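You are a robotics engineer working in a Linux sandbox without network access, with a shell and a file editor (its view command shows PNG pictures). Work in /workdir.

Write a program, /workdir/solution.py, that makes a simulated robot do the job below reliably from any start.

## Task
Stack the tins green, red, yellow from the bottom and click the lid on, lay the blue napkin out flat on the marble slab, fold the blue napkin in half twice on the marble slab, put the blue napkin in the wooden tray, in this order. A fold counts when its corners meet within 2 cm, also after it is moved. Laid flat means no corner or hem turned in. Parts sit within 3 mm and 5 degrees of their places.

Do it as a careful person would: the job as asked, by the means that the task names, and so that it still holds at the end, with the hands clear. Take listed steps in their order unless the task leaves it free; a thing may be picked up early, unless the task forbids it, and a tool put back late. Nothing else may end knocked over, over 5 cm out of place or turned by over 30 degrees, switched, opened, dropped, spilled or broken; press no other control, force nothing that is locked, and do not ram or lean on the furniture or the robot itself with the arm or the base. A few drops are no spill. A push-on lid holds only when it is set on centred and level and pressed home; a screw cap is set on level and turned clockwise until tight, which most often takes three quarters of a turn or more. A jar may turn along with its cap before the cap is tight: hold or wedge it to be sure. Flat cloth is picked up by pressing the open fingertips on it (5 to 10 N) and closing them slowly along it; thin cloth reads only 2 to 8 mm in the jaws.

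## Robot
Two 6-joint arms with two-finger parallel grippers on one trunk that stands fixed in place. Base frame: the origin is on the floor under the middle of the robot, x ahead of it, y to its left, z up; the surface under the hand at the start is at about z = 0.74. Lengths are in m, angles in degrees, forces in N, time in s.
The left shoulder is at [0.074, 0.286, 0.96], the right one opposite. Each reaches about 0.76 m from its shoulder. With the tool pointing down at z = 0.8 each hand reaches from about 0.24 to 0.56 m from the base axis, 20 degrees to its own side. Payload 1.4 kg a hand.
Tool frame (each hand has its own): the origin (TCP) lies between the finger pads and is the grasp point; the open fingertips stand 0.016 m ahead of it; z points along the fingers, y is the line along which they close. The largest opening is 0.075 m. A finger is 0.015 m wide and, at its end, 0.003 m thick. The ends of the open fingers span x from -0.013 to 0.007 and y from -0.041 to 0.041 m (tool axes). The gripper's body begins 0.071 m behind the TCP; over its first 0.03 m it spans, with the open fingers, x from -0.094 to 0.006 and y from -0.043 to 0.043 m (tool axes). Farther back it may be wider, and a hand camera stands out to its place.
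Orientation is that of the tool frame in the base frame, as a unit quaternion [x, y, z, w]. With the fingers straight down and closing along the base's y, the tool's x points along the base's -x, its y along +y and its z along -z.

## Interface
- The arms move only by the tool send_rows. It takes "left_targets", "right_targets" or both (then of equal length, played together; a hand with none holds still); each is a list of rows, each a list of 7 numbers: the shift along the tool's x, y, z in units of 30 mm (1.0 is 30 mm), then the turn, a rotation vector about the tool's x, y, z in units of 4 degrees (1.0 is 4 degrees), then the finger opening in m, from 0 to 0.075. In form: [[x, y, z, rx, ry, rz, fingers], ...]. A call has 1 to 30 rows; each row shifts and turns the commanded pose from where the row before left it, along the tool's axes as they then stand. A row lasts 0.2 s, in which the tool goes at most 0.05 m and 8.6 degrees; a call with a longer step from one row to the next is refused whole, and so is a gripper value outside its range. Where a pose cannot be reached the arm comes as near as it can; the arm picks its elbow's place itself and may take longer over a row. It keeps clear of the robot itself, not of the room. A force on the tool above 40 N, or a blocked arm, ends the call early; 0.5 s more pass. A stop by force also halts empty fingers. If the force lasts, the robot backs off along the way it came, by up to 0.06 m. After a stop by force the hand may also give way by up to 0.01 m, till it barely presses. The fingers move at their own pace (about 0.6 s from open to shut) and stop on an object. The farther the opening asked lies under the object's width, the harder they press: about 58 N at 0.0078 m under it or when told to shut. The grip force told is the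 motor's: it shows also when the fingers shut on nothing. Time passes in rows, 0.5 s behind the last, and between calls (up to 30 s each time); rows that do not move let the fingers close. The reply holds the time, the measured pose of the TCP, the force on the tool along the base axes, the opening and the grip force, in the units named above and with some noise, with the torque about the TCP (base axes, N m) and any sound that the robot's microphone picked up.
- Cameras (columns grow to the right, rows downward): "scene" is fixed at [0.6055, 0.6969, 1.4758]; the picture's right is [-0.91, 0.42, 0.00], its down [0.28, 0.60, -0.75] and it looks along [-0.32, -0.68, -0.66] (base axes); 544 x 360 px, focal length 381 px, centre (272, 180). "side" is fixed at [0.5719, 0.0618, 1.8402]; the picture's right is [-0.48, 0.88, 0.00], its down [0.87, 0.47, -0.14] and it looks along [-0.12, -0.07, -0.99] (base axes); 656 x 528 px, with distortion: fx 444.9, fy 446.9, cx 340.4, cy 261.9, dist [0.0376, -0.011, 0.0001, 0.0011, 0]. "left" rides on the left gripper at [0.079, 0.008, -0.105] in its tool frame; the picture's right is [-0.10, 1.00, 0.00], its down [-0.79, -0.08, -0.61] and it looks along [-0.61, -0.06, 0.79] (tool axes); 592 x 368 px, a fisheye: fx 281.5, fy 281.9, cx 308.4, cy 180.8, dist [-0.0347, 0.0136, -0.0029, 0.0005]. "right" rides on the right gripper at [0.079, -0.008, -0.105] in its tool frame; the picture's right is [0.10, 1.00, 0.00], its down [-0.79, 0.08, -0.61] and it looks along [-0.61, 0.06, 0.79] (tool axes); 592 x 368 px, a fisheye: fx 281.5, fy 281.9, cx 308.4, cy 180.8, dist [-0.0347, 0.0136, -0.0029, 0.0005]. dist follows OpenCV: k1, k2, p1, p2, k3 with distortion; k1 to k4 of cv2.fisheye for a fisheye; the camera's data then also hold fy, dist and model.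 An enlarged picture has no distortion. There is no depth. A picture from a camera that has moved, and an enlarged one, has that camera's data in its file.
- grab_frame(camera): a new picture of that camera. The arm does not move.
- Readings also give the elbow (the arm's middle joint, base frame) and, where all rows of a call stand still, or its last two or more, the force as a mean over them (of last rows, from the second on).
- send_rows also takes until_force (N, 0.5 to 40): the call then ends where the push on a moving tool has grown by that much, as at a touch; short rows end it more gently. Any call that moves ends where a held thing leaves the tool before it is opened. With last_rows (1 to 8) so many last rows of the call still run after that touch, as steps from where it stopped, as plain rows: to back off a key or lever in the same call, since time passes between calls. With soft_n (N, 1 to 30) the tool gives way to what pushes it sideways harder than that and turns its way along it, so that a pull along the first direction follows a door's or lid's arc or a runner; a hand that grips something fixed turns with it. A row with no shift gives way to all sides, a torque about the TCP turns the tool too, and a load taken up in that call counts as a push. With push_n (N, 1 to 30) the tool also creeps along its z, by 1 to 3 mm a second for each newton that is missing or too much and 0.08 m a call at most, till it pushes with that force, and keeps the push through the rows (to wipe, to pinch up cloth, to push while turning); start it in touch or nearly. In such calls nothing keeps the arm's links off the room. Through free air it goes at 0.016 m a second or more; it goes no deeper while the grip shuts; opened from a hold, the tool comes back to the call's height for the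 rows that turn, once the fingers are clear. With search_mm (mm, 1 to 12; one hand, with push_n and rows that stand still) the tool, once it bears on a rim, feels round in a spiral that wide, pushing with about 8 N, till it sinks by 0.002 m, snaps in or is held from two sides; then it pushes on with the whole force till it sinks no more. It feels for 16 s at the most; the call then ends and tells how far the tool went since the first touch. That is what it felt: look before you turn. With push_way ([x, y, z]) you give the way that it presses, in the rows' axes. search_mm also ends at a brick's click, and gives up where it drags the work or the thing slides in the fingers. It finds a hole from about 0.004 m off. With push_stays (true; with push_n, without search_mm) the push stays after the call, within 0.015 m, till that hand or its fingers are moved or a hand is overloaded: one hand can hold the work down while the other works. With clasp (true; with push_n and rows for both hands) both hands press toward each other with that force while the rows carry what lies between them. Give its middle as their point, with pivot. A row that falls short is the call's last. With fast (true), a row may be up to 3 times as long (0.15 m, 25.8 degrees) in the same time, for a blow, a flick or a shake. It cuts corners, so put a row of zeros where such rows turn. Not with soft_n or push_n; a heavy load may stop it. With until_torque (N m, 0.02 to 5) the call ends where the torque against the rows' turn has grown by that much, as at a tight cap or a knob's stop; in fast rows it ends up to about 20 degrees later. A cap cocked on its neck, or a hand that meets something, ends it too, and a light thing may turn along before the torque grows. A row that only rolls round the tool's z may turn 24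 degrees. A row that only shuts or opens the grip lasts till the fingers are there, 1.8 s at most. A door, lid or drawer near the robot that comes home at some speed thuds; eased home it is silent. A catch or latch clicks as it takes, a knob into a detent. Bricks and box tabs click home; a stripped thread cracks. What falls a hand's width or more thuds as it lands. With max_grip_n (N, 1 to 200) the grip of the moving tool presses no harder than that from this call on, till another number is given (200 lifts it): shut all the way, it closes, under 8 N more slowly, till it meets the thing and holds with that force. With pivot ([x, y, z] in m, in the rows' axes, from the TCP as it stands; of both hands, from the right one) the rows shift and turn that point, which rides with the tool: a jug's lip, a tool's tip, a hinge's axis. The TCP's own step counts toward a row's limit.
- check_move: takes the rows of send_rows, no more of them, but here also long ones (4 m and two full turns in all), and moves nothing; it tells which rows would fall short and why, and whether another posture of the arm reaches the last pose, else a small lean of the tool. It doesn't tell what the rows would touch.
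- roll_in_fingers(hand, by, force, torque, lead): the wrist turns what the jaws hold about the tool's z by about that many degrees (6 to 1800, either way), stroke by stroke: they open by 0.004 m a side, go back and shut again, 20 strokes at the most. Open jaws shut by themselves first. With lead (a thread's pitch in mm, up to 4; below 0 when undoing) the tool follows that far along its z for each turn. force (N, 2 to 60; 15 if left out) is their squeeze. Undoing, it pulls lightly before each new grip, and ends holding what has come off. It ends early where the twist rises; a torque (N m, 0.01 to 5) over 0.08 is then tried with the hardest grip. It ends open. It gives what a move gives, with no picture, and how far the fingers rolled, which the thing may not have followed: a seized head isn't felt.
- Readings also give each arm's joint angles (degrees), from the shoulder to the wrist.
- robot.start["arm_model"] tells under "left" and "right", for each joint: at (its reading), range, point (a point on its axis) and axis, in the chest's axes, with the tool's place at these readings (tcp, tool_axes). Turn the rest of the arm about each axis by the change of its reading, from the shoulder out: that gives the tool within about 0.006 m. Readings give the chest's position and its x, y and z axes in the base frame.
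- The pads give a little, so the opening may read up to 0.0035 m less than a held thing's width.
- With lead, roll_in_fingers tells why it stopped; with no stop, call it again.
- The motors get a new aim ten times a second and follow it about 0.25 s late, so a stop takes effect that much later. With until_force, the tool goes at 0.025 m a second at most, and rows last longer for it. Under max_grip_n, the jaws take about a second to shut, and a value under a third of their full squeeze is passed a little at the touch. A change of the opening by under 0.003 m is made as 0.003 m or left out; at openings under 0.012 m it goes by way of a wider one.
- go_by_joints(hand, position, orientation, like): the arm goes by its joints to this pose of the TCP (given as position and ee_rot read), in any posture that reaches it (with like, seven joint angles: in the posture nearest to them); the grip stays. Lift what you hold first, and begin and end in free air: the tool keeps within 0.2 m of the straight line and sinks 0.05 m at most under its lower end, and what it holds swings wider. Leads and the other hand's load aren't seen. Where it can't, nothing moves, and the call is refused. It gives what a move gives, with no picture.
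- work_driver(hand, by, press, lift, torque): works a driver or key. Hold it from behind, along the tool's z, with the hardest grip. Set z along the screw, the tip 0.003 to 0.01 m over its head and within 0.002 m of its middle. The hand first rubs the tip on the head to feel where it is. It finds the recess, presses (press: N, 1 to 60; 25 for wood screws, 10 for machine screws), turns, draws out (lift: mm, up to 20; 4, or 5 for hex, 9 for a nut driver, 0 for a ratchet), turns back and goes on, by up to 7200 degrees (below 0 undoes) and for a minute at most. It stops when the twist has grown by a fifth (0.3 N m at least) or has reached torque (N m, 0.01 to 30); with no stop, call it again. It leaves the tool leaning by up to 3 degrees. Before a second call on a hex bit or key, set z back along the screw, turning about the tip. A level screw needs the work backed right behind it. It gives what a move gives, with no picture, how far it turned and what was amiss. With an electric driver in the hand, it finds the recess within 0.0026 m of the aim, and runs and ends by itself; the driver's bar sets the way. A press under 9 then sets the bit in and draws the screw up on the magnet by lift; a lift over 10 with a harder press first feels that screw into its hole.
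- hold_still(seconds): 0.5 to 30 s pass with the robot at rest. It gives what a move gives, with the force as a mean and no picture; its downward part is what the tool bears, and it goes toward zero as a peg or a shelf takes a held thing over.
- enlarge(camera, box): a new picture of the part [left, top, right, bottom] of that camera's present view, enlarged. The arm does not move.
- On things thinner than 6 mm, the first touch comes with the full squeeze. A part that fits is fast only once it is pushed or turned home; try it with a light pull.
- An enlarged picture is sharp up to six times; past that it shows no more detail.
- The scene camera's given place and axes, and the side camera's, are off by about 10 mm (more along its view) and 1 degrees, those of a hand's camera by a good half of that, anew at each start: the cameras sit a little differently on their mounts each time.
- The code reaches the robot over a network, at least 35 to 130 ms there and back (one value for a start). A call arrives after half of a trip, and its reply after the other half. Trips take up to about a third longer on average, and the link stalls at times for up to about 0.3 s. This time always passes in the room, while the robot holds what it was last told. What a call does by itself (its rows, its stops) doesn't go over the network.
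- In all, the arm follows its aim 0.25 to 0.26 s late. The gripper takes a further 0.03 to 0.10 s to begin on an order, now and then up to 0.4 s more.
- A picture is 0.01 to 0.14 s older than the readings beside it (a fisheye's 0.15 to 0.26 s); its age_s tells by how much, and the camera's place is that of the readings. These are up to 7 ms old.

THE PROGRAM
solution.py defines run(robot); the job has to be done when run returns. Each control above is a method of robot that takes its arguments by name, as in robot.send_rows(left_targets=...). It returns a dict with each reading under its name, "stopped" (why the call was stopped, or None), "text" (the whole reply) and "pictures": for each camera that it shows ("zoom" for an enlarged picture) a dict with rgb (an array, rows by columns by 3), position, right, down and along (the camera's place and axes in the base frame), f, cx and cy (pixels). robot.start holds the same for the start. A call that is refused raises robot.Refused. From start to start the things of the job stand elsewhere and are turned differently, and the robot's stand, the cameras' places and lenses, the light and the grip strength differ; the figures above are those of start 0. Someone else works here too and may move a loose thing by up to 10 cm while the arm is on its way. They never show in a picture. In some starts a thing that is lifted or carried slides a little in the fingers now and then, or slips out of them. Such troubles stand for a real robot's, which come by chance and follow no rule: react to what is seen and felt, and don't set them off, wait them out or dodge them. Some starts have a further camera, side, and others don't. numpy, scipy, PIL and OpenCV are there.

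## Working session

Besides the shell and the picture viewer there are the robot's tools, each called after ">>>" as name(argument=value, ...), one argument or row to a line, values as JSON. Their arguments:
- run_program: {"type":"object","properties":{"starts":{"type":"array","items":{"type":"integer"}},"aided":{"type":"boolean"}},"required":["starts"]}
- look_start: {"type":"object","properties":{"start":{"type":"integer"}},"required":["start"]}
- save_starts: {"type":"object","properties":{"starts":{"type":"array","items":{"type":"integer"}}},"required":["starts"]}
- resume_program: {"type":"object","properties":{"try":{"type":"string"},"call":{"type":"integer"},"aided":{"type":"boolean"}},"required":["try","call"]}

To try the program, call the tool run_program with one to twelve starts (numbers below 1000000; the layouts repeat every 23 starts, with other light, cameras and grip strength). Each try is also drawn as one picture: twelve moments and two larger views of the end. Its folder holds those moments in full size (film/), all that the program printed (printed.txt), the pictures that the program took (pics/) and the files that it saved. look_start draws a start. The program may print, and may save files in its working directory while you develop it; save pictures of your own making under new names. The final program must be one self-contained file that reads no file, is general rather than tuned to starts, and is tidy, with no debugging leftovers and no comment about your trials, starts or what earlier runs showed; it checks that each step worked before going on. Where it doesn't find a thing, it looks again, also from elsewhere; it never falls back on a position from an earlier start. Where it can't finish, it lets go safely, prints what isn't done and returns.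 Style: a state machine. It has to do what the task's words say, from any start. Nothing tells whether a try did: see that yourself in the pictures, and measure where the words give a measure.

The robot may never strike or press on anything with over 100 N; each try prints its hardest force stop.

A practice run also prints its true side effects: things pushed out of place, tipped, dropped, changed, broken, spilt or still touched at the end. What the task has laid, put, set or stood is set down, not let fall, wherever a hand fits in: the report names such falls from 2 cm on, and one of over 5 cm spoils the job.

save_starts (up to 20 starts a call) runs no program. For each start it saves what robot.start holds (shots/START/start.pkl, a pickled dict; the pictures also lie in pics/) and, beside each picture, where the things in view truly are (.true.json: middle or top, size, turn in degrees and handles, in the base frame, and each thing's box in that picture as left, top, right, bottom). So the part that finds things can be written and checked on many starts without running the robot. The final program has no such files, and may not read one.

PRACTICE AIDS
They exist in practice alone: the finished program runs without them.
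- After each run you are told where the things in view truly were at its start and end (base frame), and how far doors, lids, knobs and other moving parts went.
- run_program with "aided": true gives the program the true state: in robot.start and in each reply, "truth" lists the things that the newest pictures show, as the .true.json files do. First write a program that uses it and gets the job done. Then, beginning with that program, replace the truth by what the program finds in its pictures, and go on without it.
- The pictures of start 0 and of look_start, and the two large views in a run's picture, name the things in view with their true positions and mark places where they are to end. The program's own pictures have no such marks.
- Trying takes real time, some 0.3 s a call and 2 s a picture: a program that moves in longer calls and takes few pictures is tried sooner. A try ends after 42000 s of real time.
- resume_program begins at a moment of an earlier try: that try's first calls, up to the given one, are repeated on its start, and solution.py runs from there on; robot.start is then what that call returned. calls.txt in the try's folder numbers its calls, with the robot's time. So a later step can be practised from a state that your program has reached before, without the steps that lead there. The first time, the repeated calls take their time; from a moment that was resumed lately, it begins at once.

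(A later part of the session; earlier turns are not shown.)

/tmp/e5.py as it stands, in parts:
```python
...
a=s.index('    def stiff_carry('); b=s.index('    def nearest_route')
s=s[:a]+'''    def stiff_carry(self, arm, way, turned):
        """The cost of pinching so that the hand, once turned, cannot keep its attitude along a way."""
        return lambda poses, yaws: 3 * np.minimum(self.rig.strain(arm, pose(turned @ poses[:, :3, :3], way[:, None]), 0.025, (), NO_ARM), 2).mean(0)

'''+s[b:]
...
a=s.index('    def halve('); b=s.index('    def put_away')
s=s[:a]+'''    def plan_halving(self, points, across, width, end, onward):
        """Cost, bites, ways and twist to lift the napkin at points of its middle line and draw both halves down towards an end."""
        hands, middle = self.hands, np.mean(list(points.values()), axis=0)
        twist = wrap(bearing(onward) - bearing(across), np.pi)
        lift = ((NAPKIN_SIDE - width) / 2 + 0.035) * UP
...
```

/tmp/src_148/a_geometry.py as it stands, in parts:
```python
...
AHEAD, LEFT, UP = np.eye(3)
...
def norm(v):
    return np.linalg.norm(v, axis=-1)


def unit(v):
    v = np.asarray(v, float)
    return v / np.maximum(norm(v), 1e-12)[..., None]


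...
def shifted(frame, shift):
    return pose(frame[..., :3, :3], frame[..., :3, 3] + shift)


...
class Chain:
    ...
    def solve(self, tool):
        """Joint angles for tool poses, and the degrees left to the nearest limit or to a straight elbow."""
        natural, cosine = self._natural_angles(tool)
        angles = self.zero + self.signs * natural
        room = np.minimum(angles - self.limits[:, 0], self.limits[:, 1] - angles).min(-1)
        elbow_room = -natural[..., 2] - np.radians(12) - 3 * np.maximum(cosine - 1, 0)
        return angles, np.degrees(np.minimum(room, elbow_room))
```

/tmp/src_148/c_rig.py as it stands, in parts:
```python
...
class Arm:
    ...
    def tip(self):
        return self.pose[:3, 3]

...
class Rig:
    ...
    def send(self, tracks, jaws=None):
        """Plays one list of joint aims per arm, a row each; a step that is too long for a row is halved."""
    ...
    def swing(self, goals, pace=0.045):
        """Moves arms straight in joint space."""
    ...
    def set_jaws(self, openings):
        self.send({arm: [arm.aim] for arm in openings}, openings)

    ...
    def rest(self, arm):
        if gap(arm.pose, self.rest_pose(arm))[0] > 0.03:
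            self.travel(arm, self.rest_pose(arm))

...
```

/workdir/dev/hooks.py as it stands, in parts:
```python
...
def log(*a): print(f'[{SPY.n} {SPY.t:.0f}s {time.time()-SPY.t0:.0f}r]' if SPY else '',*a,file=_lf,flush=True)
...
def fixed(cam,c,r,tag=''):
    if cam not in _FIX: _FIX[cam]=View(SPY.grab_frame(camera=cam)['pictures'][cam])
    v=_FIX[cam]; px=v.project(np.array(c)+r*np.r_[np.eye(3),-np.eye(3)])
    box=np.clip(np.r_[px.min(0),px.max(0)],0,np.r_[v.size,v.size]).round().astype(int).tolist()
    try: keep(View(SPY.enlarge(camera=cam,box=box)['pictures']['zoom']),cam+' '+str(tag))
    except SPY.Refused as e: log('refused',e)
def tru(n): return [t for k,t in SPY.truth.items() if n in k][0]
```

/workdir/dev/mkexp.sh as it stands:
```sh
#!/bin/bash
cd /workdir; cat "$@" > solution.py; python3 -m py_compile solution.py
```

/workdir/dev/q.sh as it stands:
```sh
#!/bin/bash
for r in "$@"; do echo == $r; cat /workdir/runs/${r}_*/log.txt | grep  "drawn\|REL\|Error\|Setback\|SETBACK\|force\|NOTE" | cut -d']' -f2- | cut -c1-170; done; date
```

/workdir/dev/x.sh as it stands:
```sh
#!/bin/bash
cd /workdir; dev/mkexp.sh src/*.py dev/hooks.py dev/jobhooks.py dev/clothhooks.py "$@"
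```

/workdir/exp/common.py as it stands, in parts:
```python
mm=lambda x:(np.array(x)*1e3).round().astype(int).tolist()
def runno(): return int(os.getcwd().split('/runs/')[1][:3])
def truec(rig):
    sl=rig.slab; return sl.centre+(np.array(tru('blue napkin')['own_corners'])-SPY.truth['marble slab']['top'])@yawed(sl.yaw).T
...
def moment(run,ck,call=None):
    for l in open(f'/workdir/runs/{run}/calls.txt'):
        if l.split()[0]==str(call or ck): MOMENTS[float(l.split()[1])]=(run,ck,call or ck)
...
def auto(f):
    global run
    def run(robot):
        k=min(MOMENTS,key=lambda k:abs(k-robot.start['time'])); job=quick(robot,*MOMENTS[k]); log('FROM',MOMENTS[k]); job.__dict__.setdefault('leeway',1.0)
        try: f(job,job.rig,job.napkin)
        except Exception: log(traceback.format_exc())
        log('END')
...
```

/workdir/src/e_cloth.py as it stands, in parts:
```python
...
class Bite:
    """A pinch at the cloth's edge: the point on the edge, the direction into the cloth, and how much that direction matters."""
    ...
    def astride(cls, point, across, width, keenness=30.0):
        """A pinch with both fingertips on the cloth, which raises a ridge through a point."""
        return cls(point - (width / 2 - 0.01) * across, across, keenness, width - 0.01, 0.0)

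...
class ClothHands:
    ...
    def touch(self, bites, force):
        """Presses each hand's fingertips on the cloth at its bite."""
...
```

View /workdir/view/v.png

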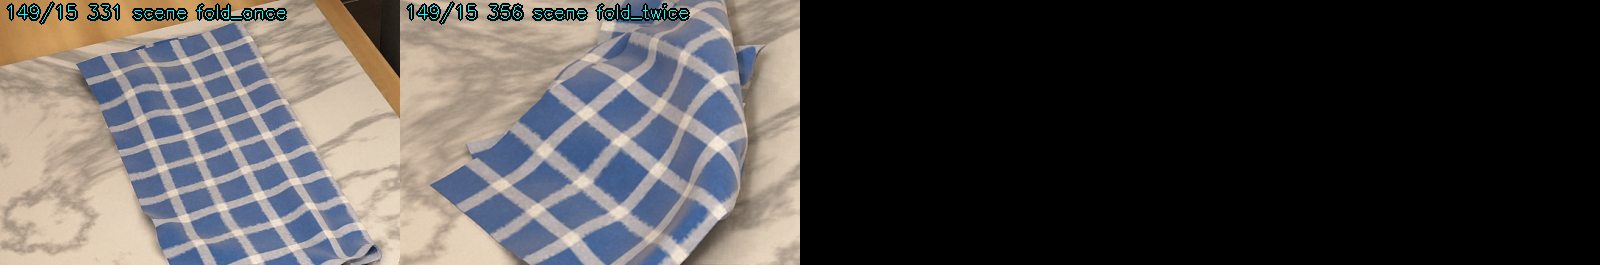

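```bash
cd /workdir; cat > exp/k.py <<'EOF'
moment('140_start15',329)
def f(job,rig,n):
    r=runno(); h=n.hands; c=n.cloth.corners; mid=c.mean(0); al=unit(c[2:].sum(0)-c[:2].sum(0)); a=rig.left; W=0.075
    top=lambda:mm(tru('blue napkin')['top_z']-0.75)
    def lens():
        t=truec(rig); return mm([norm(t[1]-t[2]),norm(t[0]-t[3])])
    for k,off in ((0,0),(3,4),(-3,-4),(1,8),(-4,2),(4,-2),(-1,6),(2,0),(-2,10)):
        t=truec(rig); mid=mid+((t.mean(0)-mid)@al)*al
        p=mid+(k*0.019375+off/1000)*al; l0=lens()
        h.touch({a:Bite.astride(p,al,W)},10); z=a.tip[2]; pressed=a.aim
        if r==150:
            shut=np.r_[np.linspace(0,0.65,7)[1:],1]; rig.send({a:[a.aim]*7},{a:(1-shut)*W}); o=[a.opening]; l1=lens(); t1=top()
            if a.opening>0.004:
                up=a.solve(shifted(a.pose,0.002*UP))[0]; rig.send({a:[up]*4},{a:[0,0,0.02,0.02]}); rig.set_jaws({a:0.0}); o+=[a.opening]
        else:
            rig.send({a:[a.aim]*6},{a:np.linspace(W,0.022,7)[1:]}); o=[a.opening]; l1=lens(); t1=top()
            up=a.solve(shifted(a.pose,0.003*UP))[0]; rig.send({a:[up]*2}); rig.set_jaws({a:0.0}); o+=[a.opening]
        log('NOTE',k,off,(np.array(o)*1e3).round(1),'len',l0,l1,lens(),'top',t1,top(),'dz',mm(a.tip[2]-z))
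        rig.send({a:[pressed]*8},{a:np.r_[0,0,np.linspace(0.02,W,6)]}); rig.swing({a:a.solve(shifted(a.pose,0.02*UP))[0]})
    rig.rest(a); fixed('scene',mid,0.15)
auto(f)
EOF
dev/x.sh exp/common.py exp/k.py
```

```text
(no output)
```

>>> resume_program(
  try="140_start15",
  call=329,
  aided=true,
)

```text
start 15: the program ran to its end; ended at 623 s after 83 calls; force stops 0; side effects: none; picture: runs/150_start15/film.png
truly, at the start (base frame, m): green tiffin tin middle [0.295, 0.54, 0.763], turned -90.0 degrees; red tiffin tin middle [0.307, 0.056, 0.763], turned -113.0 degrees; yellow tiffin tin middle [0.277, 0.66, 0.763], turned 119.0 degrees; tiffin lid middle [0.272, -0.083, 0.754], turned 131.0 degrees; blue napkin middle [0.556, 0.024, 0.76], its own corners [[0.559, 0.053, 0.741], [0.631, -0.002, 0.742], [0.59, 0.061, 0.778], [0.464, 0.024, 0.741]], 21% lying open; marble slab top [0.41, 0.29, 0.75], turned -90.0 degrees; lunch tray top [0.468, 0.6, 0.745], turned -89.0 degrees; wooden tray middle [0.468, 0.6, 0.751], turned -89.0 degrees
truly, at the end (base frame, m): green tiffin tin middle [0.295, 0.54, 0.763], turned -90.0 degrees; red tiffin tin middle [0.295, 0.541, 0.803], turned -43.0 degrees; yellow tiffin tin middle [0.295, 0.542, 0.843], turned 121.0 degrees; tiffin lid middle [0.295, 0.542, 0.874], turned -148.0 degrees; blue napkin middle [0.378, 0.271, 0.756], its own corners [[0.46, 0.377, 0.751], [0.46, 0.374, 0.751], [0.455, 0.15, 0.751], [0.446, 0.138, 0.752]], 39% lying open; marble slab top [0.41, 0.29, 0.75], turned -90.0 degrees; lunch tray top [0.468, 0.6, 0.745], turned -89.0 degrees; wooden tray middle [0.468, 0.6, 0.751], turned -89.0 degrees
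```

>>> resume_program(
  try="140_start15",
  call=329,
  aided=true,
)

```text
start 15: the program ran to its end; ended at 623 s after 92 calls; force stops 0; side effects: none; picture: runs/151_start15/film.png
truly, at the start (base frame, m): green tiffin tin middle [0.295, 0.54, 0.763], turned -90.0 degrees; red tiffin tin middle [0.307, 0.056, 0.763], turned -113.0 degrees; yellow tiffin tin middle [0.277, 0.66, 0.763], turned 119.0 degrees; tiffin lid middle [0.272, -0.083, 0.754], turned 131.0 degrees; blue napkin middle [0.556, 0.024, 0.76], its own corners [[0.559, 0.053, 0.741], [0.631, -0.002, 0.742], [0.59, 0.061, 0.778], [0.464, 0.024, 0.741]], 21% lying open; marble slab top [0.41, 0.29, 0.75], turned -90.0 degrees; lunch tray top [0.468, 0.6, 0.745], turned -89.0 degrees; wooden tray middle [0.468, 0.6, 0.751], turned -89.0 degrees
truly, at the end (base frame, m): green tiffin tin middle [0.295, 0.54, 0.763], turned -90.0 degrees; red tiffin tin middle [0.295, 0.541, 0.803], turned -43.0 degrees; yellow tiffin tin middle [0.295, 0.542, 0.843], turned 121.0 degrees; tiffin lid middle [0.295, 0.542, 0.874], turned -148.0 degrees; blue napkin middle [0.377, 0.296, 0.755], its own corners [[0.461, 0.417, 0.751], [0.46, 0.417, 0.752], [0.453, 0.175, 0.752], [0.445, 0.161, 0.753]], 42% lying open; marble slab top [0.41, 0.29, 0.75], turned -90.0 degrees; lunch tray top [0.468, 0.6, 0.745], turned -89.0 degrees; wooden tray middle [0.468, 0.6, 0.751], turned -89.0 degrees
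```

```bash
cd /workdir; dev/q.sh 150 151
```

```text
== 150
 NOTE 0 0 [2.8] len [308, 310] [242, 254] [242, 254] top 43 43 dz 0
 NOTE 3 4 [2.4] len [287, 297] [250, 263] [250, 263] top 43 43 dz 0
 NOTE -3 -4 [2.4] len [273, 288] [251, 263] [251, 263] top 38 38 dz 0
 NOTE 1 8 [7.  3.5] len [281, 294] [212, 232] [199, 226] top 34 35 dz 2
 NOTE -4 2 [3.8] len [248, 272] [227, 242] [227, 242] top 41 41 dz 0
 NOTE 4 -2 [2.4] len [246, 270] [229, 252] [229, 252] top 34 34 dz 0
 NOTE -1 6 [8. 8.] len [248, 265] [199, 216] [204, 224] top 37 36 dz 1
 NOTE 2 0 [6.6 7.3] len [267, 285] [209, 228] [213, 229] top 37 35 dz 2
 NOTE -2 10 [8.8 8. ] len [234, 249] [181, 197] [182, 199] top 34 37 dz 2
== 151
 NOTE 0 0 [22.   2.4] len [308, 310] [255, 259] [248, 252] top 34 32 dz 3
 NOTE 3 4 [22.   3.2] len [308, 311] [260, 265] [253, 260] top 32 36 dz 3
 NOTE -3 -4 [22.   7.3] len [281, 284] [255, 256] [253, 256] top 31 34 dz 3
 NOTE 1 8 [22.4  3.2] len [279, 285] [227, 231] [212, 221] top 33 38 dz 3
 NOTE -4 2 [21.3  3.2] len [229, 236] [223, 233] [220, 222] top 28 27 dz 3
 NOTE 4 -2 [21.7  6.6] len [238, 245] [225, 233] [228, 236] top 29 29 dz 2
 NOTE -1 6 [22.   7.7] len [238, 243] [212, 221] [211, 221] top 28 29 dz 2
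 NOTE 2 0 [22.   4.6] len [249, 257] [218, 227] [220, 228] top 33 39 dz 5
 NOTE -2 10 [21.3  3.2] len [250, 258] [221, 230] [211, 225] top 28 31 dz 2
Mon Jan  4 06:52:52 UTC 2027
```

```bash
cd /workdir && wc -l src/*.py && cat src/e_cloth.py
```

```text
   243 src/a_geometry.py
   180 src/b1_view.py
   127 src/b2_tiffin.py
   145 src/b3_napkin.py
   455 src/c_rig.py
   269 src/d_tiffin.py
   229 src/e_cloth.py
   306 src/e_napkin.py
   145 src/f_job.py
  2099 total


# ---------------------------------------------------------------- handling cloth

@dataclass
class Bite:
    """A pinch at the cloth's edge: the point on the edge, the direction into the cloth, and how much that direction matters."""
    edge: np.ndarray
    inward: np.ndarray
    keenness: float = 3.0
    depth: float = 0.028
    dip: float = np.radians(2)
    later: callable = lambda poses, yaws: 0

    @classmethod
    def astride(cls, point, across, width, keenness=30.0):
        """A pinch with both fingertips on the cloth, which raises a ridge through a point."""
        return cls(point - (width / 2 - 0.01) * across, across, keenness, width - 0.01, 0.0)

    @property
    def width(self):
        return self.depth + 0.01

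    @property
    def advance(self):
        """How the hand moves as it shuts, so that the cloth behind an edge stays where it is."""
        return (self.width / 2 if self.dip else 0) * self.inward

    @property
    def middle(self):
        return self.edge + (self.depth - self.width / 2) * self.inward


def drape(start, end, curve=1.25):
    """Points from a high start to a low end along which hanging cloth is laid out without slack."""
    heights = np.linspace(1, 0, 7)[:, None]
    return end + level(start - end) * heights ** curve + (start - end) * UP * heights


class ClothHands:
    """Pinching cloth up, carrying it and letting it go, with one hand or both."""

    def __init__(self, rig):
        self.rig = rig
        self.holders, self.misses = [], 0

    # ------------------------------------------------------------ planning

    def pinch_options(self, arm, bite, other_balls):
        """The cheapest hand poses for a bite, the outer fingertip a little the lower, and their costs."""
        rolls, tilts = np.radians(combinations(np.arange(-112.5, 113, 7.5), np.arange(-42, 46, 6)))
        yaws = arm.outward(bite.middle) + rolls + wrap(bearing(bite.inward) - arm.outward(bite.middle), np.radians(7.5))
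        fingertips = bite.middle + np.array([-1, 1])[:, None, None] * bite.width / 2 * heading(yaws + np.pi / 2)
        surfaces = self.rig.on_surface(np.concatenate([fingertips + offset for offset in ring(0, 0.012, 4)]))[..., 2]
        lowest_edge = np.clip(0.05 * tilts, -0.008, 0.006)[:, None] * AHEAD
        middles = at_height(fingertips.mean(0), surfaces.max(0) + bite.width / 2 * np.sin(bite.dip))
        poses = hand_pose(middles, yaws, tilts) @ pose(np.eye(3), -lowest_edge)
        poses[:, :3, :3] = turn(bite.dip * np.cross(bite.inward, UP)) @ poses[:, :3, :3]
        askew = wrap(yaws + np.pi / 2 - bearing(bite.inward), np.pi)
        costs = (sum(self.rig.strain(arm, shifted(poses, lift * UP), 0.04, other_balls=other_balls) for lift in (0, 0.035))
                 + bite.keenness * askew ** 2 + bite.later(poses, yaws) + tilts ** 2 + 0.02 * rolls ** 2 + 200 * np.ptp(surfaces, axis=0))
        cheapest = np.argsort(costs)[:100]
        return poses[cheapest], costs[cheapest]

    def plan_pinches(self, bites):
        """A pose for each hand's bite, and their cost."""
        other_balls = NO_ARM if len(bites) == 2 else None
        poses, costs = zip(*(self.pinch_options(arm, bite, other_balls) for arm, bite in bites.items()))
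        total = costs[0]
        if len(bites) == 2:
            first, second = (arm.balls(arm.solve(options)[0], 0.04) for arm, options in zip(bites, poses))
            apart = arms_apart(first[:, None], second)
            total = costs[0][:, None] + costs[1] + np.where(apart > 0.012, np.maximum(1 - apart / 0.04, 0), np.inf)
        picks = np.unravel_index(total.argmin(), total.shape)
        return {arm: options[pick] for arm, options, pick in zip(bites, poses, picks)}, total.min()

    @staticmethod
    def overturn(arm, goal, twist):
        """The cost of pinching so that the wrist is overturned once it has made a twist on its way to a goal."""
        return lambda poses, yaws: 3 * np.maximum(np.abs(yaws + twist - arm.outward(goal)) - 1.85, 0) ** 2

    def stiff_carry(self, arm, way, turned):
        """The cost of pinching so that the hand, once turned, cannot keep its attitude along a way."""
        return lambda poses, yaws: 3 * np.minimum(self.rig.strain(arm, pose(turned @ poses[:, :3, :3], way[:, None]), 0.025, (), NO_ARM), 2).mean(0)

    def nearest_route(self, arm, start, wishes, other_balls=None, rigour=5):
        """Hand poses at the wished places; where reach and room demand it they lean about the held edge, or else wring it."""
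        steps = np.array([-75, -58, -42, -28, -16, -7, 0, 7, 16, 28, 42, 58, 75])
        rolls, slants, leans = np.radians(combinations(steps[1:-1], steps, np.arange(-78, 79, 13)))
        closing = wishes[:, None, :3, 1]
        turns = yawed(rolls) @ turn(leans[:, None] * unit(np.cross(UP, closing))) @ turn(slants[:, None] * closing)
        options = pose(turns @ wishes[:, None, :3, :3], wishes[:, None, :3, 3])
        late = 8 * np.linspace(0, 1, len(wishes))[:, None] ** 8
        costs = (0.5 + late) * leans ** 2 + (rigour + late) * (rolls ** 2 + slants ** 2) + 100 * (arm.chain.solve(options)[1] < 0)
        kept = np.arange(len(wishes))[:, None], np.argsort(costs)[:, :600]
        costs = costs[kept] + 3 * self.rig.strain(arm, options[kept], 0.025, other_balls=other_balls)
        return self.rig.cheapest_route(arm, options[kept], costs, start)

    def plan_carry(self, starts, ways, twist, lean, rigour):
        """Routes through each hand's points, and their cost; the hands turn by twist and end leaning into the last leg."""
        ways = {arm: np.array([starts[arm][:3, 3], *way]) for arm, way in ways.items()}
        legs = np.diff(list(ways.values()), axis=1)
        counts = np.ceil(norm(legs).max(0) / 0.044).astype(int)
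        shares = np.linspace(0, 1, counts.sum() + 1)[1:]
        lean_axis = np.cross(UP, unit(level(legs[:, -1].sum(0))))
        turns = turn(lean * shares[:, None] ** 2 * lean_axis) @ yawed(twist * np.minimum(2 * shares, 1))
        wishes = {arm: pose(turns @ starts[arm][:3, :3],
                            np.concatenate([np.linspace(a, b, n + 1)[1:] for a, b, n in zip(way, way[1:], counts)]))
                  for arm, way in ways.items()}
        plans = []
        for order in itertools.permutations(ways):
            routes, total, balls = {}, 0.0, None if len(ways) == 1 else NO_ARM
            for arm in order:
                routes[arm], cost = self.nearest_route(arm, starts[arm], wishes[arm], balls, rigour)
                total, balls = total + cost, arm.balls(arm.solve(routes[arm])[0], 0.025)[:, None]
            plans.append((routes, total / len(shares)))
        return min(plans, key=lambda plan: plan[1])

    # ------------------------------------------------------------ doing

    @staticmethod
    def holds_cloth(arm):
        return 0.0008 < arm.opening < 0.02

    def check_hold(self, arms):
        if not all(map(self.holds_cloth, arms)):
            raise Setback("the napkin slipped from the fingers")

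    def touch(self, bites, force):
        """Presses each hand's fingertips on the cloth at its bite."""
        rig = self.rig
        for other in map(rig.other, reversed(bites)):
            if other not in self.holders:
                rig.rest(other)
        poses, cost = self.plan_pinches(bites)
        if np.isinf(cost):
            raise Setback("the napkin cannot be reached there")
        for arm, target in poses.items():
            rig.travel(arm, shifted(target, 0.035 * UP - 0.025 * target[:3, 2]), bites[arm].width)
        over = {arm: shifted(target, 0.007 * UP) for arm, target in poses.items()}
        rig.follow({arm: [shifted(target, 0.025 * UP), target] for arm, target in over.items()}, 0.015)
        rig.settle(over, 0.0012, 3)
        rig.press(dict.fromkeys(bites, -force * UP), 2, 0.006)

    def pinch(self, bites, force=6):
        """Shuts the fingertips slowly along the cloth; after a miss they press harder."""
        rig = self.rig
        self.touch(bites, force + 2 * (self.misses % 3))
        self.holders += bites
        rig.press({arm: 1.5 * unit(bite.advance) for arm, bite in bites.items()}, 1)
        shut = np.r_[np.linspace(0, 0.65, 7)[1:], 1]
        try:
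            rig.send({arm: arm.shifted_aims(shut[:, None] * bite.advance) for arm, bite in bites.items()},
                     {arm: (1 - shut) * bite.width for arm, bite in bites.items()})
        except Setback:
            rig.set_jaws(dict.fromkeys(bites, 0.0))
        self.misses = 0 if all(map(self.holds_cloth, bites)) else self.misses + 1
        if self.misses:
            self.release(bites)
            raise Setback("the cloth did not come up between the fingers")

    def sweep(self, arm, spot, outward):
        """Pins the cloth at a spot with one fingertip while the other, a little higher, brushes outward over it."""
        bite = Bite(spot, -outward, 10.0, 0.004, np.radians(-4))
        openings = np.linspace(bite.width, JAW_OPEN, 10)[1:]
        self.touch({arm: bite}, 4)
        self.rig.send({arm: arm.shifted_aims(0.6 * (openings - bite.width)[:, None] * outward)}, {arm: openings})
        self.withdraw([arm])

    def carry(self, ways, twist=0.0, lean=0.0, pace=0.03, rigour=5):
        """Takes the holding hands through their points, pausing at the top."""
        routes, cost = self.plan_carry({arm: arm.pose for arm in ways}, ways, twist, lean, rigour)
        if np.isinf(cost):
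            raise Setback("no free way for the napkin")
        heights = np.mean(list(routes.values()), axis=0)[:, 2, 3]
        stops = sorted({0, 1 + heights.argmax(), len(heights)})
        for first, last in zip(stops, stops[1:]):
            self.rig.follow({arm: route[first:last] for arm, route in routes.items()}, pace)
            self.check_hold(ways)

    def release(self, arms):
        """Opens the jaws and draws the fingers out backwards."""
        rig, arms = self.rig, list(arms)
        self.holders = [arm for arm in self.holders if arm not in arms]
        rig.set_jaws(dict.fromkeys(arms, 0.025))
        self.withdraw(arms)

    def withdraw(self, arms):
        steps = np.array([[0, 0.002], [0.012, 0.002], [0.024, 0.002], [0.035, 0.004], [0.04, 0.015], [0.04, 0.035]])
        self.rig.follow({arm: self.nearest_route(arm, arm.pose, shifted(arm.pose, steps @ [-arm.pose[:3, 2], UP]))[0]
                         for arm in arms}, 0.014)

    def plan_slide(self, arm, start, goal, twist, facing, leads):
        """The cost of sliding cloth with an arm, that arm, and its hand's poses."""
        rig, best_lead = self.rig, leads[0]
        yaws, tilts, leads = combinations(facing + np.radians(np.arange(0, 360, 15)), np.radians(np.arange(-40, 41, 10)), leads)
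        shares = np.linspace(0, 1, int(max(norm(goal - start) / 0.014, abs(twist) / 0.08)) + 4)[:, None]
        chords = shares * np.sinc(shares * twist / 2 / np.pi) / np.sinc(twist / 2 / np.pi)
        middles = start + chords[..., None] * (yawed((shares - 1) * twist / 2) @ (goal - start))
        tips = middles + leads[:, None] * heading(facing + shares * twist)
        floor = rig.on_surface(goal)[2]
        poses = hand_pose(at_height(tips, floor + 0.006), yaws + shares * twist, tilts)
        stations = poses[np.linspace(0, len(poses) - 1, 5).astype(int)]
        costs = (sum(rig.strain(arm, shifted(stations, lift * UP), JAW_OPEN, (), NO_ARM).sum(0) for lift in (0, 0.035))
                 + 2 * wrap(yaws - facing, np.pi) ** 2 + tilts ** 2 + 30 * np.abs(leads - best_lead)
                 + 10 * (rig.on_surface(tips + ring(0, 0.015, 4)[:, None, None])[..., 2] != floor).any(1).mean(0))
        return costs.min(), arm, poses[:, costs.argmin()]

    def slide(self, start, goal, twist, facing, leads, force=6):
        """Moves flat cloth like a sheet, its middle from start to goal, under open fingertips that face a bearing.

        They press at one of the leads ahead of its middle, the first if they can.
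        """
        rig = self.rig
        cost, arm, poses = min((self.plan_slide(arm, start, goal, twist, facing, leads) for arm in rig.arms), key=lambda plan: plan[0])
        if np.isinf(cost):
            raise Setback("the napkin cannot be slid there")
        rig.rest(rig.other(arm))
        rig.travel(arm, shifted(poses[0], 0.035 * UP))
        rig.go(arm, poses[0], 0.015)
        rig.settle({arm: poses[0]}, 0.0015, 2)
        rig.press({arm: -force * UP}, 3)
        angles, touched = arm.solve(poses)[0], arm.tip
        track = angles + arm.chain.torques(angles, poses[:, :3, 3], -force * UP) / JOINT_STIFFNESS
        rig.send({arm: track[1:] - track[0] + arm.aim})
        lag = level(poses[-1, :3, 3] - poses[0, :3, 3] + touched - arm.tip)
        rig.swing({arm: arm.aim + arm.solve(shifted(poses[-1], lag))[0] - angles[-1]}, 0.012)
        rig.swing({arm: arm.solve(shifted(arm.pose, 0.002 * UP))[0]}, 0.015)
        rig.go(arm, shifted(poses[-1], 0.035 * UP), 0.015)
```

```bash
cd /workdir && cat src/e_napkin.py
```

```text
def within_reach(middle, sides, reach):
    """Draws a point between the hands towards the robot till neither hand is farther than reach from its arm's foot."""
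    limits = [arm.chain.foot[0] + np.sqrt(reach ** 2 - (middle + side - arm.chain.foot)[1] ** 2) for arm, side in sides.items()]
    return np.r_[min(middle[0], *limits), middle[1:]]


class Napkin:
    """The napkin: how it lies, and how it is spread, folded and put away."""

    def __init__(self, rig):
        self.rig, self.hands = rig, ClothHands(rig)
        self.cloth, self.swatches = None, []

    @property
    def bench(self):
        """The near middle of the place, in reach of both arms, where the napkin is spread."""
        x, y, z = self.rig.slab.centre
        return np.array([max(x - 0.13, 0.29), y - 0.12, z])

    def lane(self):
        """Where the middle of the doubled napkin belongs: easy to lay out and to fold again."""
        x, y, z = self.rig.slab.centre
        return np.array([np.clip(0.385, x - 0.09, x + 0.02), y, z])

    # ------------------------------------------------------------ looking

    def ground(self, centre, reach):
        plan = Plan(centre, reach, 0.001)
        plan.points = self.rig.on_surface(plan.points)
        return plan

    def observe(self, centre, radius=0.21):
        """Looks with a free hand till all of the napkin has been seen, but for the end that the right hand may hold."""
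        rig, holders, views = self.rig, self.hands.holders, []
        arm = rig.left if holders else rig.nearer(centre)
        if not holders:
            rig.rest(rig.other(arm))
        hidden = disc(centre, radius)
        while len(hidden) > 3 and len(views) < 4:
            views.append(rig.go_look(arm, rig.on_surface(np.r_[hidden, ring(centre, radius)])))
            for top, width in (post for name, post in rig.posts.items() if name == "lid"):
                views[-1].cover(np.r_[ring(top, width + 0.004), ring(rig.on_surface(top), width + 0.004)])
            self.cloth = Cloth(self.ground(centre, 0.3), views)
            centre, hidden = self.cloth.centre, self.cloth.hidden
            if holders:
                hidden = hidden[hidden[:, 1] > self.cloth.outline[:, 1].max() - 0.15]

    def search(self):
        """Finds the napkin where it was last seen, or else round the slab."""
        slab = self.rig.slab.centre
        zones = [slab + [0.1, -0.32, 0], slab, self.bench + 0.2 * AHEAD, slab + [0.1, 0.3, 0], slab + [0, -0.55, 0]]
        for zone in zones if self.cloth is None else [self.cloth.centre, *zones]:
            with contextlib.suppress(Setback):
                return self.observe(zone)
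        raise Setback("the napkin is nowhere in sight")

    def locate_tray(self):
        """Finds the tray where it was last seen, or else round the slab."""
        rig = self.rig
        zones = [rig.slab.centre + [x, y, 0] for x, y in ((0.1, 0.32), (0.2, 0.3), (0, 0.36), (0.1, -0.32))]
        for zone in zones if rig.tray is None else [rig.tray.centre, *zones]:
            zone = at_height(zone, rig.table + TRAY_HEIGHT)
            for _ in range(2):
                view = rig.go_look(rig.nearer(zone), disc(zone, 0.19))
                score, tray = find_tray(view, zone)
                if score > 0.55 and view.shows(tray.outline(4)).mean() > 0.8:
                    rig.tray = tray
                    return
                zone = tray.centre if score > 0.3 else zone
        raise Setback("the wooden tray is not in sight")

    def shows_near_hem(self):
        right, left = self.cloth.near_hem()
        return 0.26 < norm(left - right) < 0.335 and self.cloth.share > 0.45

    def has_shape(self, depth, width, slack):
        """Whether the napkin is a rectangle of these measures, with no hem or corner in by more than a slack."""
        corners = self.cloth.corners
        sides = np.roll(corners, -1, 0) - corners
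        border = (corners + np.linspace(0, 1, 12)[:, None, None] * sides).reshape(-1, 3)
        lacks = [depth, width] * 2 - norm(sides)
        return lacks.min() > -0.03 and max(lacks.max(), self.cloth.gaps(border).max()) < slack

    def is_nearly_flat(self):
        return self.cloth.share > 0.85 and self.has_shape(NAPKIN_SIDE, NAPKIN_SIDE, 0.07)

    def is_flat(self):
        return self.has_shape(0.307, 0.307, 0.011) and self.cloth.share > 0.995

    def is_halved(self):
        return self.has_shape(0.154, 0.311, 0.025)

    def lies_at(self, place):
        """Whether the napkin is wholly on the slab, and about at a place."""
        return self.rig.slab.beyond(self.cloth.outline).max() < 0.004 and norm(level(self.cloth.centre - place)) < 0.05

    def is_quartered(self):
        return self.has_shape(0.154, 0.154, 0.025)

    def is_in_tray(self):
        return self.rig.tray.beyond(self.cloth.outline).max() < 0

    # ------------------------------------------------------------ spreading

    def best_bite(self, arm, costs, keenness):
        """The bite at the point of the outline where these costs and those of the pinch are least."""
        cloth = self.cloth
        costs = costs + 30 * np.maximum(arm.distance(cloth.outline) - 0.6, 0)
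        options = [(costs[i], Bite(cloth.outline[i], cloth.inward[i], keenness)) for i in np.argsort(costs)[:80:4]]
        return min(options, key=lambda option: option[0] + self.hands.plan_pinches({arm: option[1]})[1])[1]

    def corner_bite(self, arm):
        """A bite on a hem beside what looks most like a free corner."""
        cloth = self.cloth
        merits = 3 * cloth.cornerness + 8 * norm(cloth.outline - cloth.centre)
        tips = merits == ndimage.maximum_filter1d(merits, 21, mode="wrap")
        merits = merits[tips] + self.rig.random.normal(0, 0.3, tips.sum())
        costs = (50 * np.abs(cdist(cloth.outline, cloth.outline[tips]) - 0.03) - merits).min(1)
        return self.best_bite(arm, costs - cloth.hemness, 0.7)

    def fetch(self):
        """Brings the napkin into the right arm's reach."""
        arm = self.rig.left
        self.rig.rest(self.rig.right)
        self.hands.pinch({arm: self.corner_bite(arm)})
        self.hands.carry({arm: [arm.tip + 0.15 * UP, self.rig.slab.centre + 0.36 * UP, self.bench + [0.08, 0, 0.04]]})
        self.hands.release([arm])

    def draw_out(self):
        """Lets the napkin hang from the right hand and drags it out to the right, so that a corner trails."""
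        rig, arm, slab = self.rig, self.rig.right, self.rig.slab.centre
        start = np.array([self.bench[0] + 0.06, min(slab[1] + 0.13, 0.19), slab[2] + 0.42])
        end = rig.on_surface(start - 0.52 * LEFT) + 0.03 * UP
        rig.rest(rig.left)
        self.hands.pinch({arm: self.corner_bite(arm)})
        self.hands.carry({arm: [arm.tip + 0.15 * UP, at_height((arm.tip + start) / 2, start[2] - 0.01), *drape(start, end)]})
        self.observe(end + 0.31 * LEFT, 0.15)

    def stretch(self):
        """Takes a hem well up from the trailing corner with the left hand and lays the napkin away, folded askew."""
        rig, cloth = self.rig, self.cloth
        spokes = norm(cloth.outline - cloth.outline[norm(cloth.outline - rig.right.tip).argmax()])
        self.hands.pinch({rig.left: self.best_bite(rig.left, 25 * np.abs(spokes - 0.13) - 1.5 * cloth.hemness, 1.0)})
        span = norm(rig.left.tip - rig.right.tip) + 0.02
        sides = {rig.left: span / 2 * LEFT, rig.right: -span / 2 * LEFT}
        end = within_reach(self.bench + 0.28 * AHEAD + 0.04 * UP, sides, 0.7)
        way = drape(self.bench + 0.27 * UP, end)
        self.hands.carry({arm: [arm.tip + 0.12 * UP, *way + side] for arm, side in sides.items()})
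        self.hands.release(sides)
        self.observe(end + [-0.1, 0.04, 0], 0.23)

    def put_down(self):
        """Lowers whatever the hands still hold onto the bench and lets go."""
        hands = self.hands
        hands.holders = [arm for arm in hands.holders if hands.holds_cloth(arm)]
        if hands.holders:
            try:
                middle = np.mean([arm.tip for arm in hands.holders], axis=0)
                if middle[2] > self.bench[2] + 0.07:
                    for arm in set(self.rig.arms) - set(hands.holders):
                        self.rig.rest(arm)
                    hands.carry({arm: [arm.tip - middle + self.bench + [0.12, 0, 0.04]] for arm in hands.holders})
            finally:
                hands.release(hands.holders)

    # ------------------------------------------------------------ laying flat

    def take_near_hem(self, goal):
        """Pinches the near hem with both hands; returns their offsets from its middle once it runs across, and the twist to that."""
        rig = self.rig
        right, left = self.cloth.near_hem()
        along = unit(level(left - right))
        inward, twist = np.cross(along, UP), np.pi / 2 - bearing(along)
        plans = []
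        for insets in itertools.product((0.038, 0.052, 0.066), repeat=2):
            bites = {rig.left: Bite(left - insets[0] * along, inward), rig.right: Bite(right + insets[1] * along, inward)}
            sides = {arm: (bite.edge - (left + right) / 2) @ along * LEFT for arm, bite in bites.items()}
            for arm, side in sides.items():
                bites[arm].later = self.hands.overturn(arm, goal + side, twist)
            plans.append((self.hands.plan_pinches(bites)[1] + 20 * sum(insets), bites, sides))
        _, bites, sides = min(plans, key=lambda plan: plan[0])
        self.hands.pinch(bites)
        return sides, twist

    def lay_flat(self):
        """Lets the napkin hang by its near hem beyond the slab and draws it out towards the robot."""
        slab = self.rig.slab.centre
        end = slab - (NAPKIN_SIDE / 2 - 0.03) * AHEAD + 0.028 * UP
        taut = (NAPKIN_SIDE + 0.015) / norm(np.subtract(*self.cloth.near_hem()))
        sides, twist = self.take_near_hem(end)
        top = within_reach(slab + 0.26 * AHEAD + 0.31 * UP, sides, 0.74)
        way = np.array([top, *drape(top - 0.05 * UP, end + 0.03 * AHEAD), end])
        self.hands.carry({arm: [arm.tip + 0.14 * UP, *way + taut * side] for arm, side in sides.items()}, twist, 0.9, 0.04)
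        self.hands.release(sides)
        self.observe(slab, 0.23)

    def slide_to(self, place, square, force=6):
        """Slides the napkin to a place and sets its sides along those of a square."""
        near_right, far_right, far_left, near_left = self.cloth.corners
        middle = self.cloth.corners.mean(0)
        twist = wrap(square.yaw - bearing(far_right + far_left - near_right - near_left), np.pi / 2)
        self.hands.slide(middle, place, twist, bearing(place - middle), np.array([0.02, 0, 0.05, -0.05]) * self.cloth.share, force)
        self.observe(place, norm(far_left - middle) + 0.015)

    def worst_flaw(self):
        """Where the napkin falls shortest of its square: that spot of the outline, the side's outward direction, and by how much."""
        cloth = self.cloth
        sides = np.roll(cloth.box, -1, 0) - cloth.box
        border = cloth.box[:, None] + np.linspace(0.02, 0.98, 25)[:, None] * sides[:, None]
        gaps = cloth.gaps(border.reshape(-1, 3)).reshape(4, -1) + np.maximum(0.305 - np.roll(norm(sides), 1), 0)[:, None]
        side = (gaps.max(1) + 2 * gaps.mean(1) + self.rig.random.normal([0, 0.002, -0.004, 0], 0.002)).argmax()
        spot = cloth.outline[norm(cloth.outline - border[side, gaps[side].argmax()]).argmin()]
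        return spot, unit(np.cross(sides[side], UP)), gaps[side].max()

    def scrape(self):
        """Slides the worst side off a free edge of the slab and back, so that the edge turns out what is tucked under."""
        slab, (_, side, gap) = self.rig.slab, self.worst_flaw()
        outward = max(slab.outward([0, 2, 3]), key=lambda way: way @ (side + 0.3 * AHEAD))
        twist = wrap(bearing(outward) - bearing(side))
        beyond = slab.centre + min(0.065 + max(1.7 * gap, 0.04), 0.17) * outward - 0.025 * abs(twist) * LEFT
        self.hands.slide(self.cloth.corners.mean(0), beyond, twist, bearing(side), [0, 0.05, -0.05, 0.1, -0.1])
        self.hands.slide(beyond, slab.centre, 0.0, bearing(slab.centre - beyond), [0.1, 0.05, 0, -0.05, -0.1])
        self.observe(slab.centre, 0.23)

    def sweep(self):
        """Brushes outward over the worst flaw, to turn out what lies folded on top."""
        spot, _, gap = self.worst_flaw()
        inward = unit(self.cloth.inward[norm(self.cloth.outline - spot) < 0.015].sum(0))
        self.hands.sweep(self.rig.nearer(spot), spot + min(gap + 0.025, 0.055) * inward, -inward)
        self.observe(self.cloth.centre, 0.23)

    # ------------------------------------------------------------ folding

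    def find_corner(self, swatch, index):
        """Looks down on one of the outline's corners; returns where the top layer has the corner that a swatch shows."""
        rig, corners = self.rig, self.cloth.corners
        guess, legs = corners[index] + 0.006 * UP, legs_of(corners)[index]
        arm = rig.nearer(guess)
        rig.rest(rig.other(arm))
        view = rig.go_look(arm, disc(guess + 0.02 * legs.sum(0), 0.08))
        found, fit = swatch.find([view], guess + 0.005 * legs.sum(0), legs, 15, 0)
        return at_height(found if fit > 0.5 else guess, corners[index, 2])

    def fold_once(self):
        """Lifts the napkin by its middle line and lays the hanging halves out together; returns by how much their corners miss."""
        rig, hands, corners = self.rig, self.hands, self.cloth.corners
        self.swatches = [Swatch(self.cloth.views, *corner) for corner in zip(corners, legs_of(corners))]
        middle, along = corners.mean(0) + 0.006 * AHEAD, unit(corners[2:].sum(0) - corners[:2].sum(0))
        sides = {rig.left: 0.139 * LEFT, rig.right: -0.139 * LEFT}
        top = self.lane + [0.19, 0, 0.16]
        rise = np.array([at_height(0.6 * middle + 0.4 * top, top[2] - 0.01), top])
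        descent = drape(top - 0.02 * UP, self.lane + [-0.06, 0, 0.015], 1.1)
        hands.pinch({arm: Bite.astride(middle + 0.97 * side[1] * along, np.cross(along, UP), 0.042) for arm, side in sides.items()})
        hands.carry({arm: [arm.tip + 0.05 * UP, *rise + side] for arm, side in sides.items()}, np.pi / 2 - bearing(along))
        hands.carry({arm: descent + side for arm, side in sides.items()}, 0.0, 0.6)
        hands.release(sides)
        self.observe(self.lane, 0.2)
        return max(norm(self.find_corner(self.swatches[index], index) - self.cloth.corners[index]) for index in (1, 2))

    def fold_twice(self):
        """Does the same to the doubled napkin with one hand, whose wide pinch takes up both layers."""
        rig, hands, corners = self.rig, self.hands, self.cloth.corners
        middle, along = corners.mean(0), unit(corners[2:].sum(0) - corners[:2].sum(0))
        twist, top = np.pi / 2 - bearing(along), self.lane + [0, -0.14, 0.16]
        rise = [middle + 0.05 * UP, at_height(0.6 * middle + 0.4 * top, top[2] - 0.01), top]
        descent = drape(top - 0.02 * UP, self.lane + [0, 0.09, 0.02], 1.1)
        arm = rig.nearer(self.lane + 0.13 * LEFT)
        hands.pinch({arm: Bite.astride(middle, along, JAW_OPEN)}, 14)
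        hands.carry({arm: rise}, twist, rigour=100)
        hands.carry({arm: descent}, 0.0, 0.7, rigour=100)
        hands.release([arm])
        self.observe(self.lane + 0.04 * LEFT, 0.13)
        return norm(self.find_corner(self.swatches[2], 1) - self.cloth.corners[1])

    # ------------------------------------------------------------ putting away

    @property
    def trayward(self):
        """The direction along the tray's sides that leads from the slab into it."""
        return max(self.rig.tray.outward(np.arange(4)), key=lambda out: out @ (self.rig.tray.centre - self.rig.slab.centre))

    def line_up(self):
        """Slides the packet to where the slab lies straight before the tray."""
        slab, tray = self.rig.slab, self.rig.tray
        place = tray.centre - (self.trayward @ (tray.centre - slab.centre) - 0.06) * self.trayward
        self.slide_to(slab.centre + np.clip(level(place - slab.centre), -0.11, 0.11), tray, 10)

    def put_away(self):
        """Pinches the packet across its last fold and draws it over the rim, that fold first."""
        rig, tray = self.rig, self.rig.tray
        arm, corners, onward = rig.nearer(tray.centre), self.cloth.corners, self.trayward
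        edge = max((corners + np.roll(corners, 1, 0)) / 2, key=lambda middle: middle @ onward)
        spoke = edge - corners.mean(0)
        twist = wrap(bearing(onward) - bearing(spoke))
        end = at_height(tray.centre + (norm(spoke) - 0.008) * onward, rig.table + TRAY_FLOOR + 0.01)
        way = end + np.array([[-0.26, 0.025], [-0.2, 0.045], [-0.14, 0.055], [-0.09, 0.05], [-0.045, 0.035], [0, 0]]) @ [onward, UP]
        way = way[(way - edge) @ onward >= min((end - edge) @ onward, 0)]
        bite = Bite(edge, -unit(spoke), 20.0, 0.022 + 0.003 * (self.hands.misses % 3), np.radians(8),
                    self.hands.stiff_carry(arm, way, yawed(twist)))
        self.hands.pinch({arm: bite})
        self.hands.carry({arm: [arm.tip + 0.02 * UP + 0.01 * onward, *way]}, twist, 0.0, 0.015, 100)
        self.hands.release([arm])
        self.observe(tray.centre, 0.16)
```

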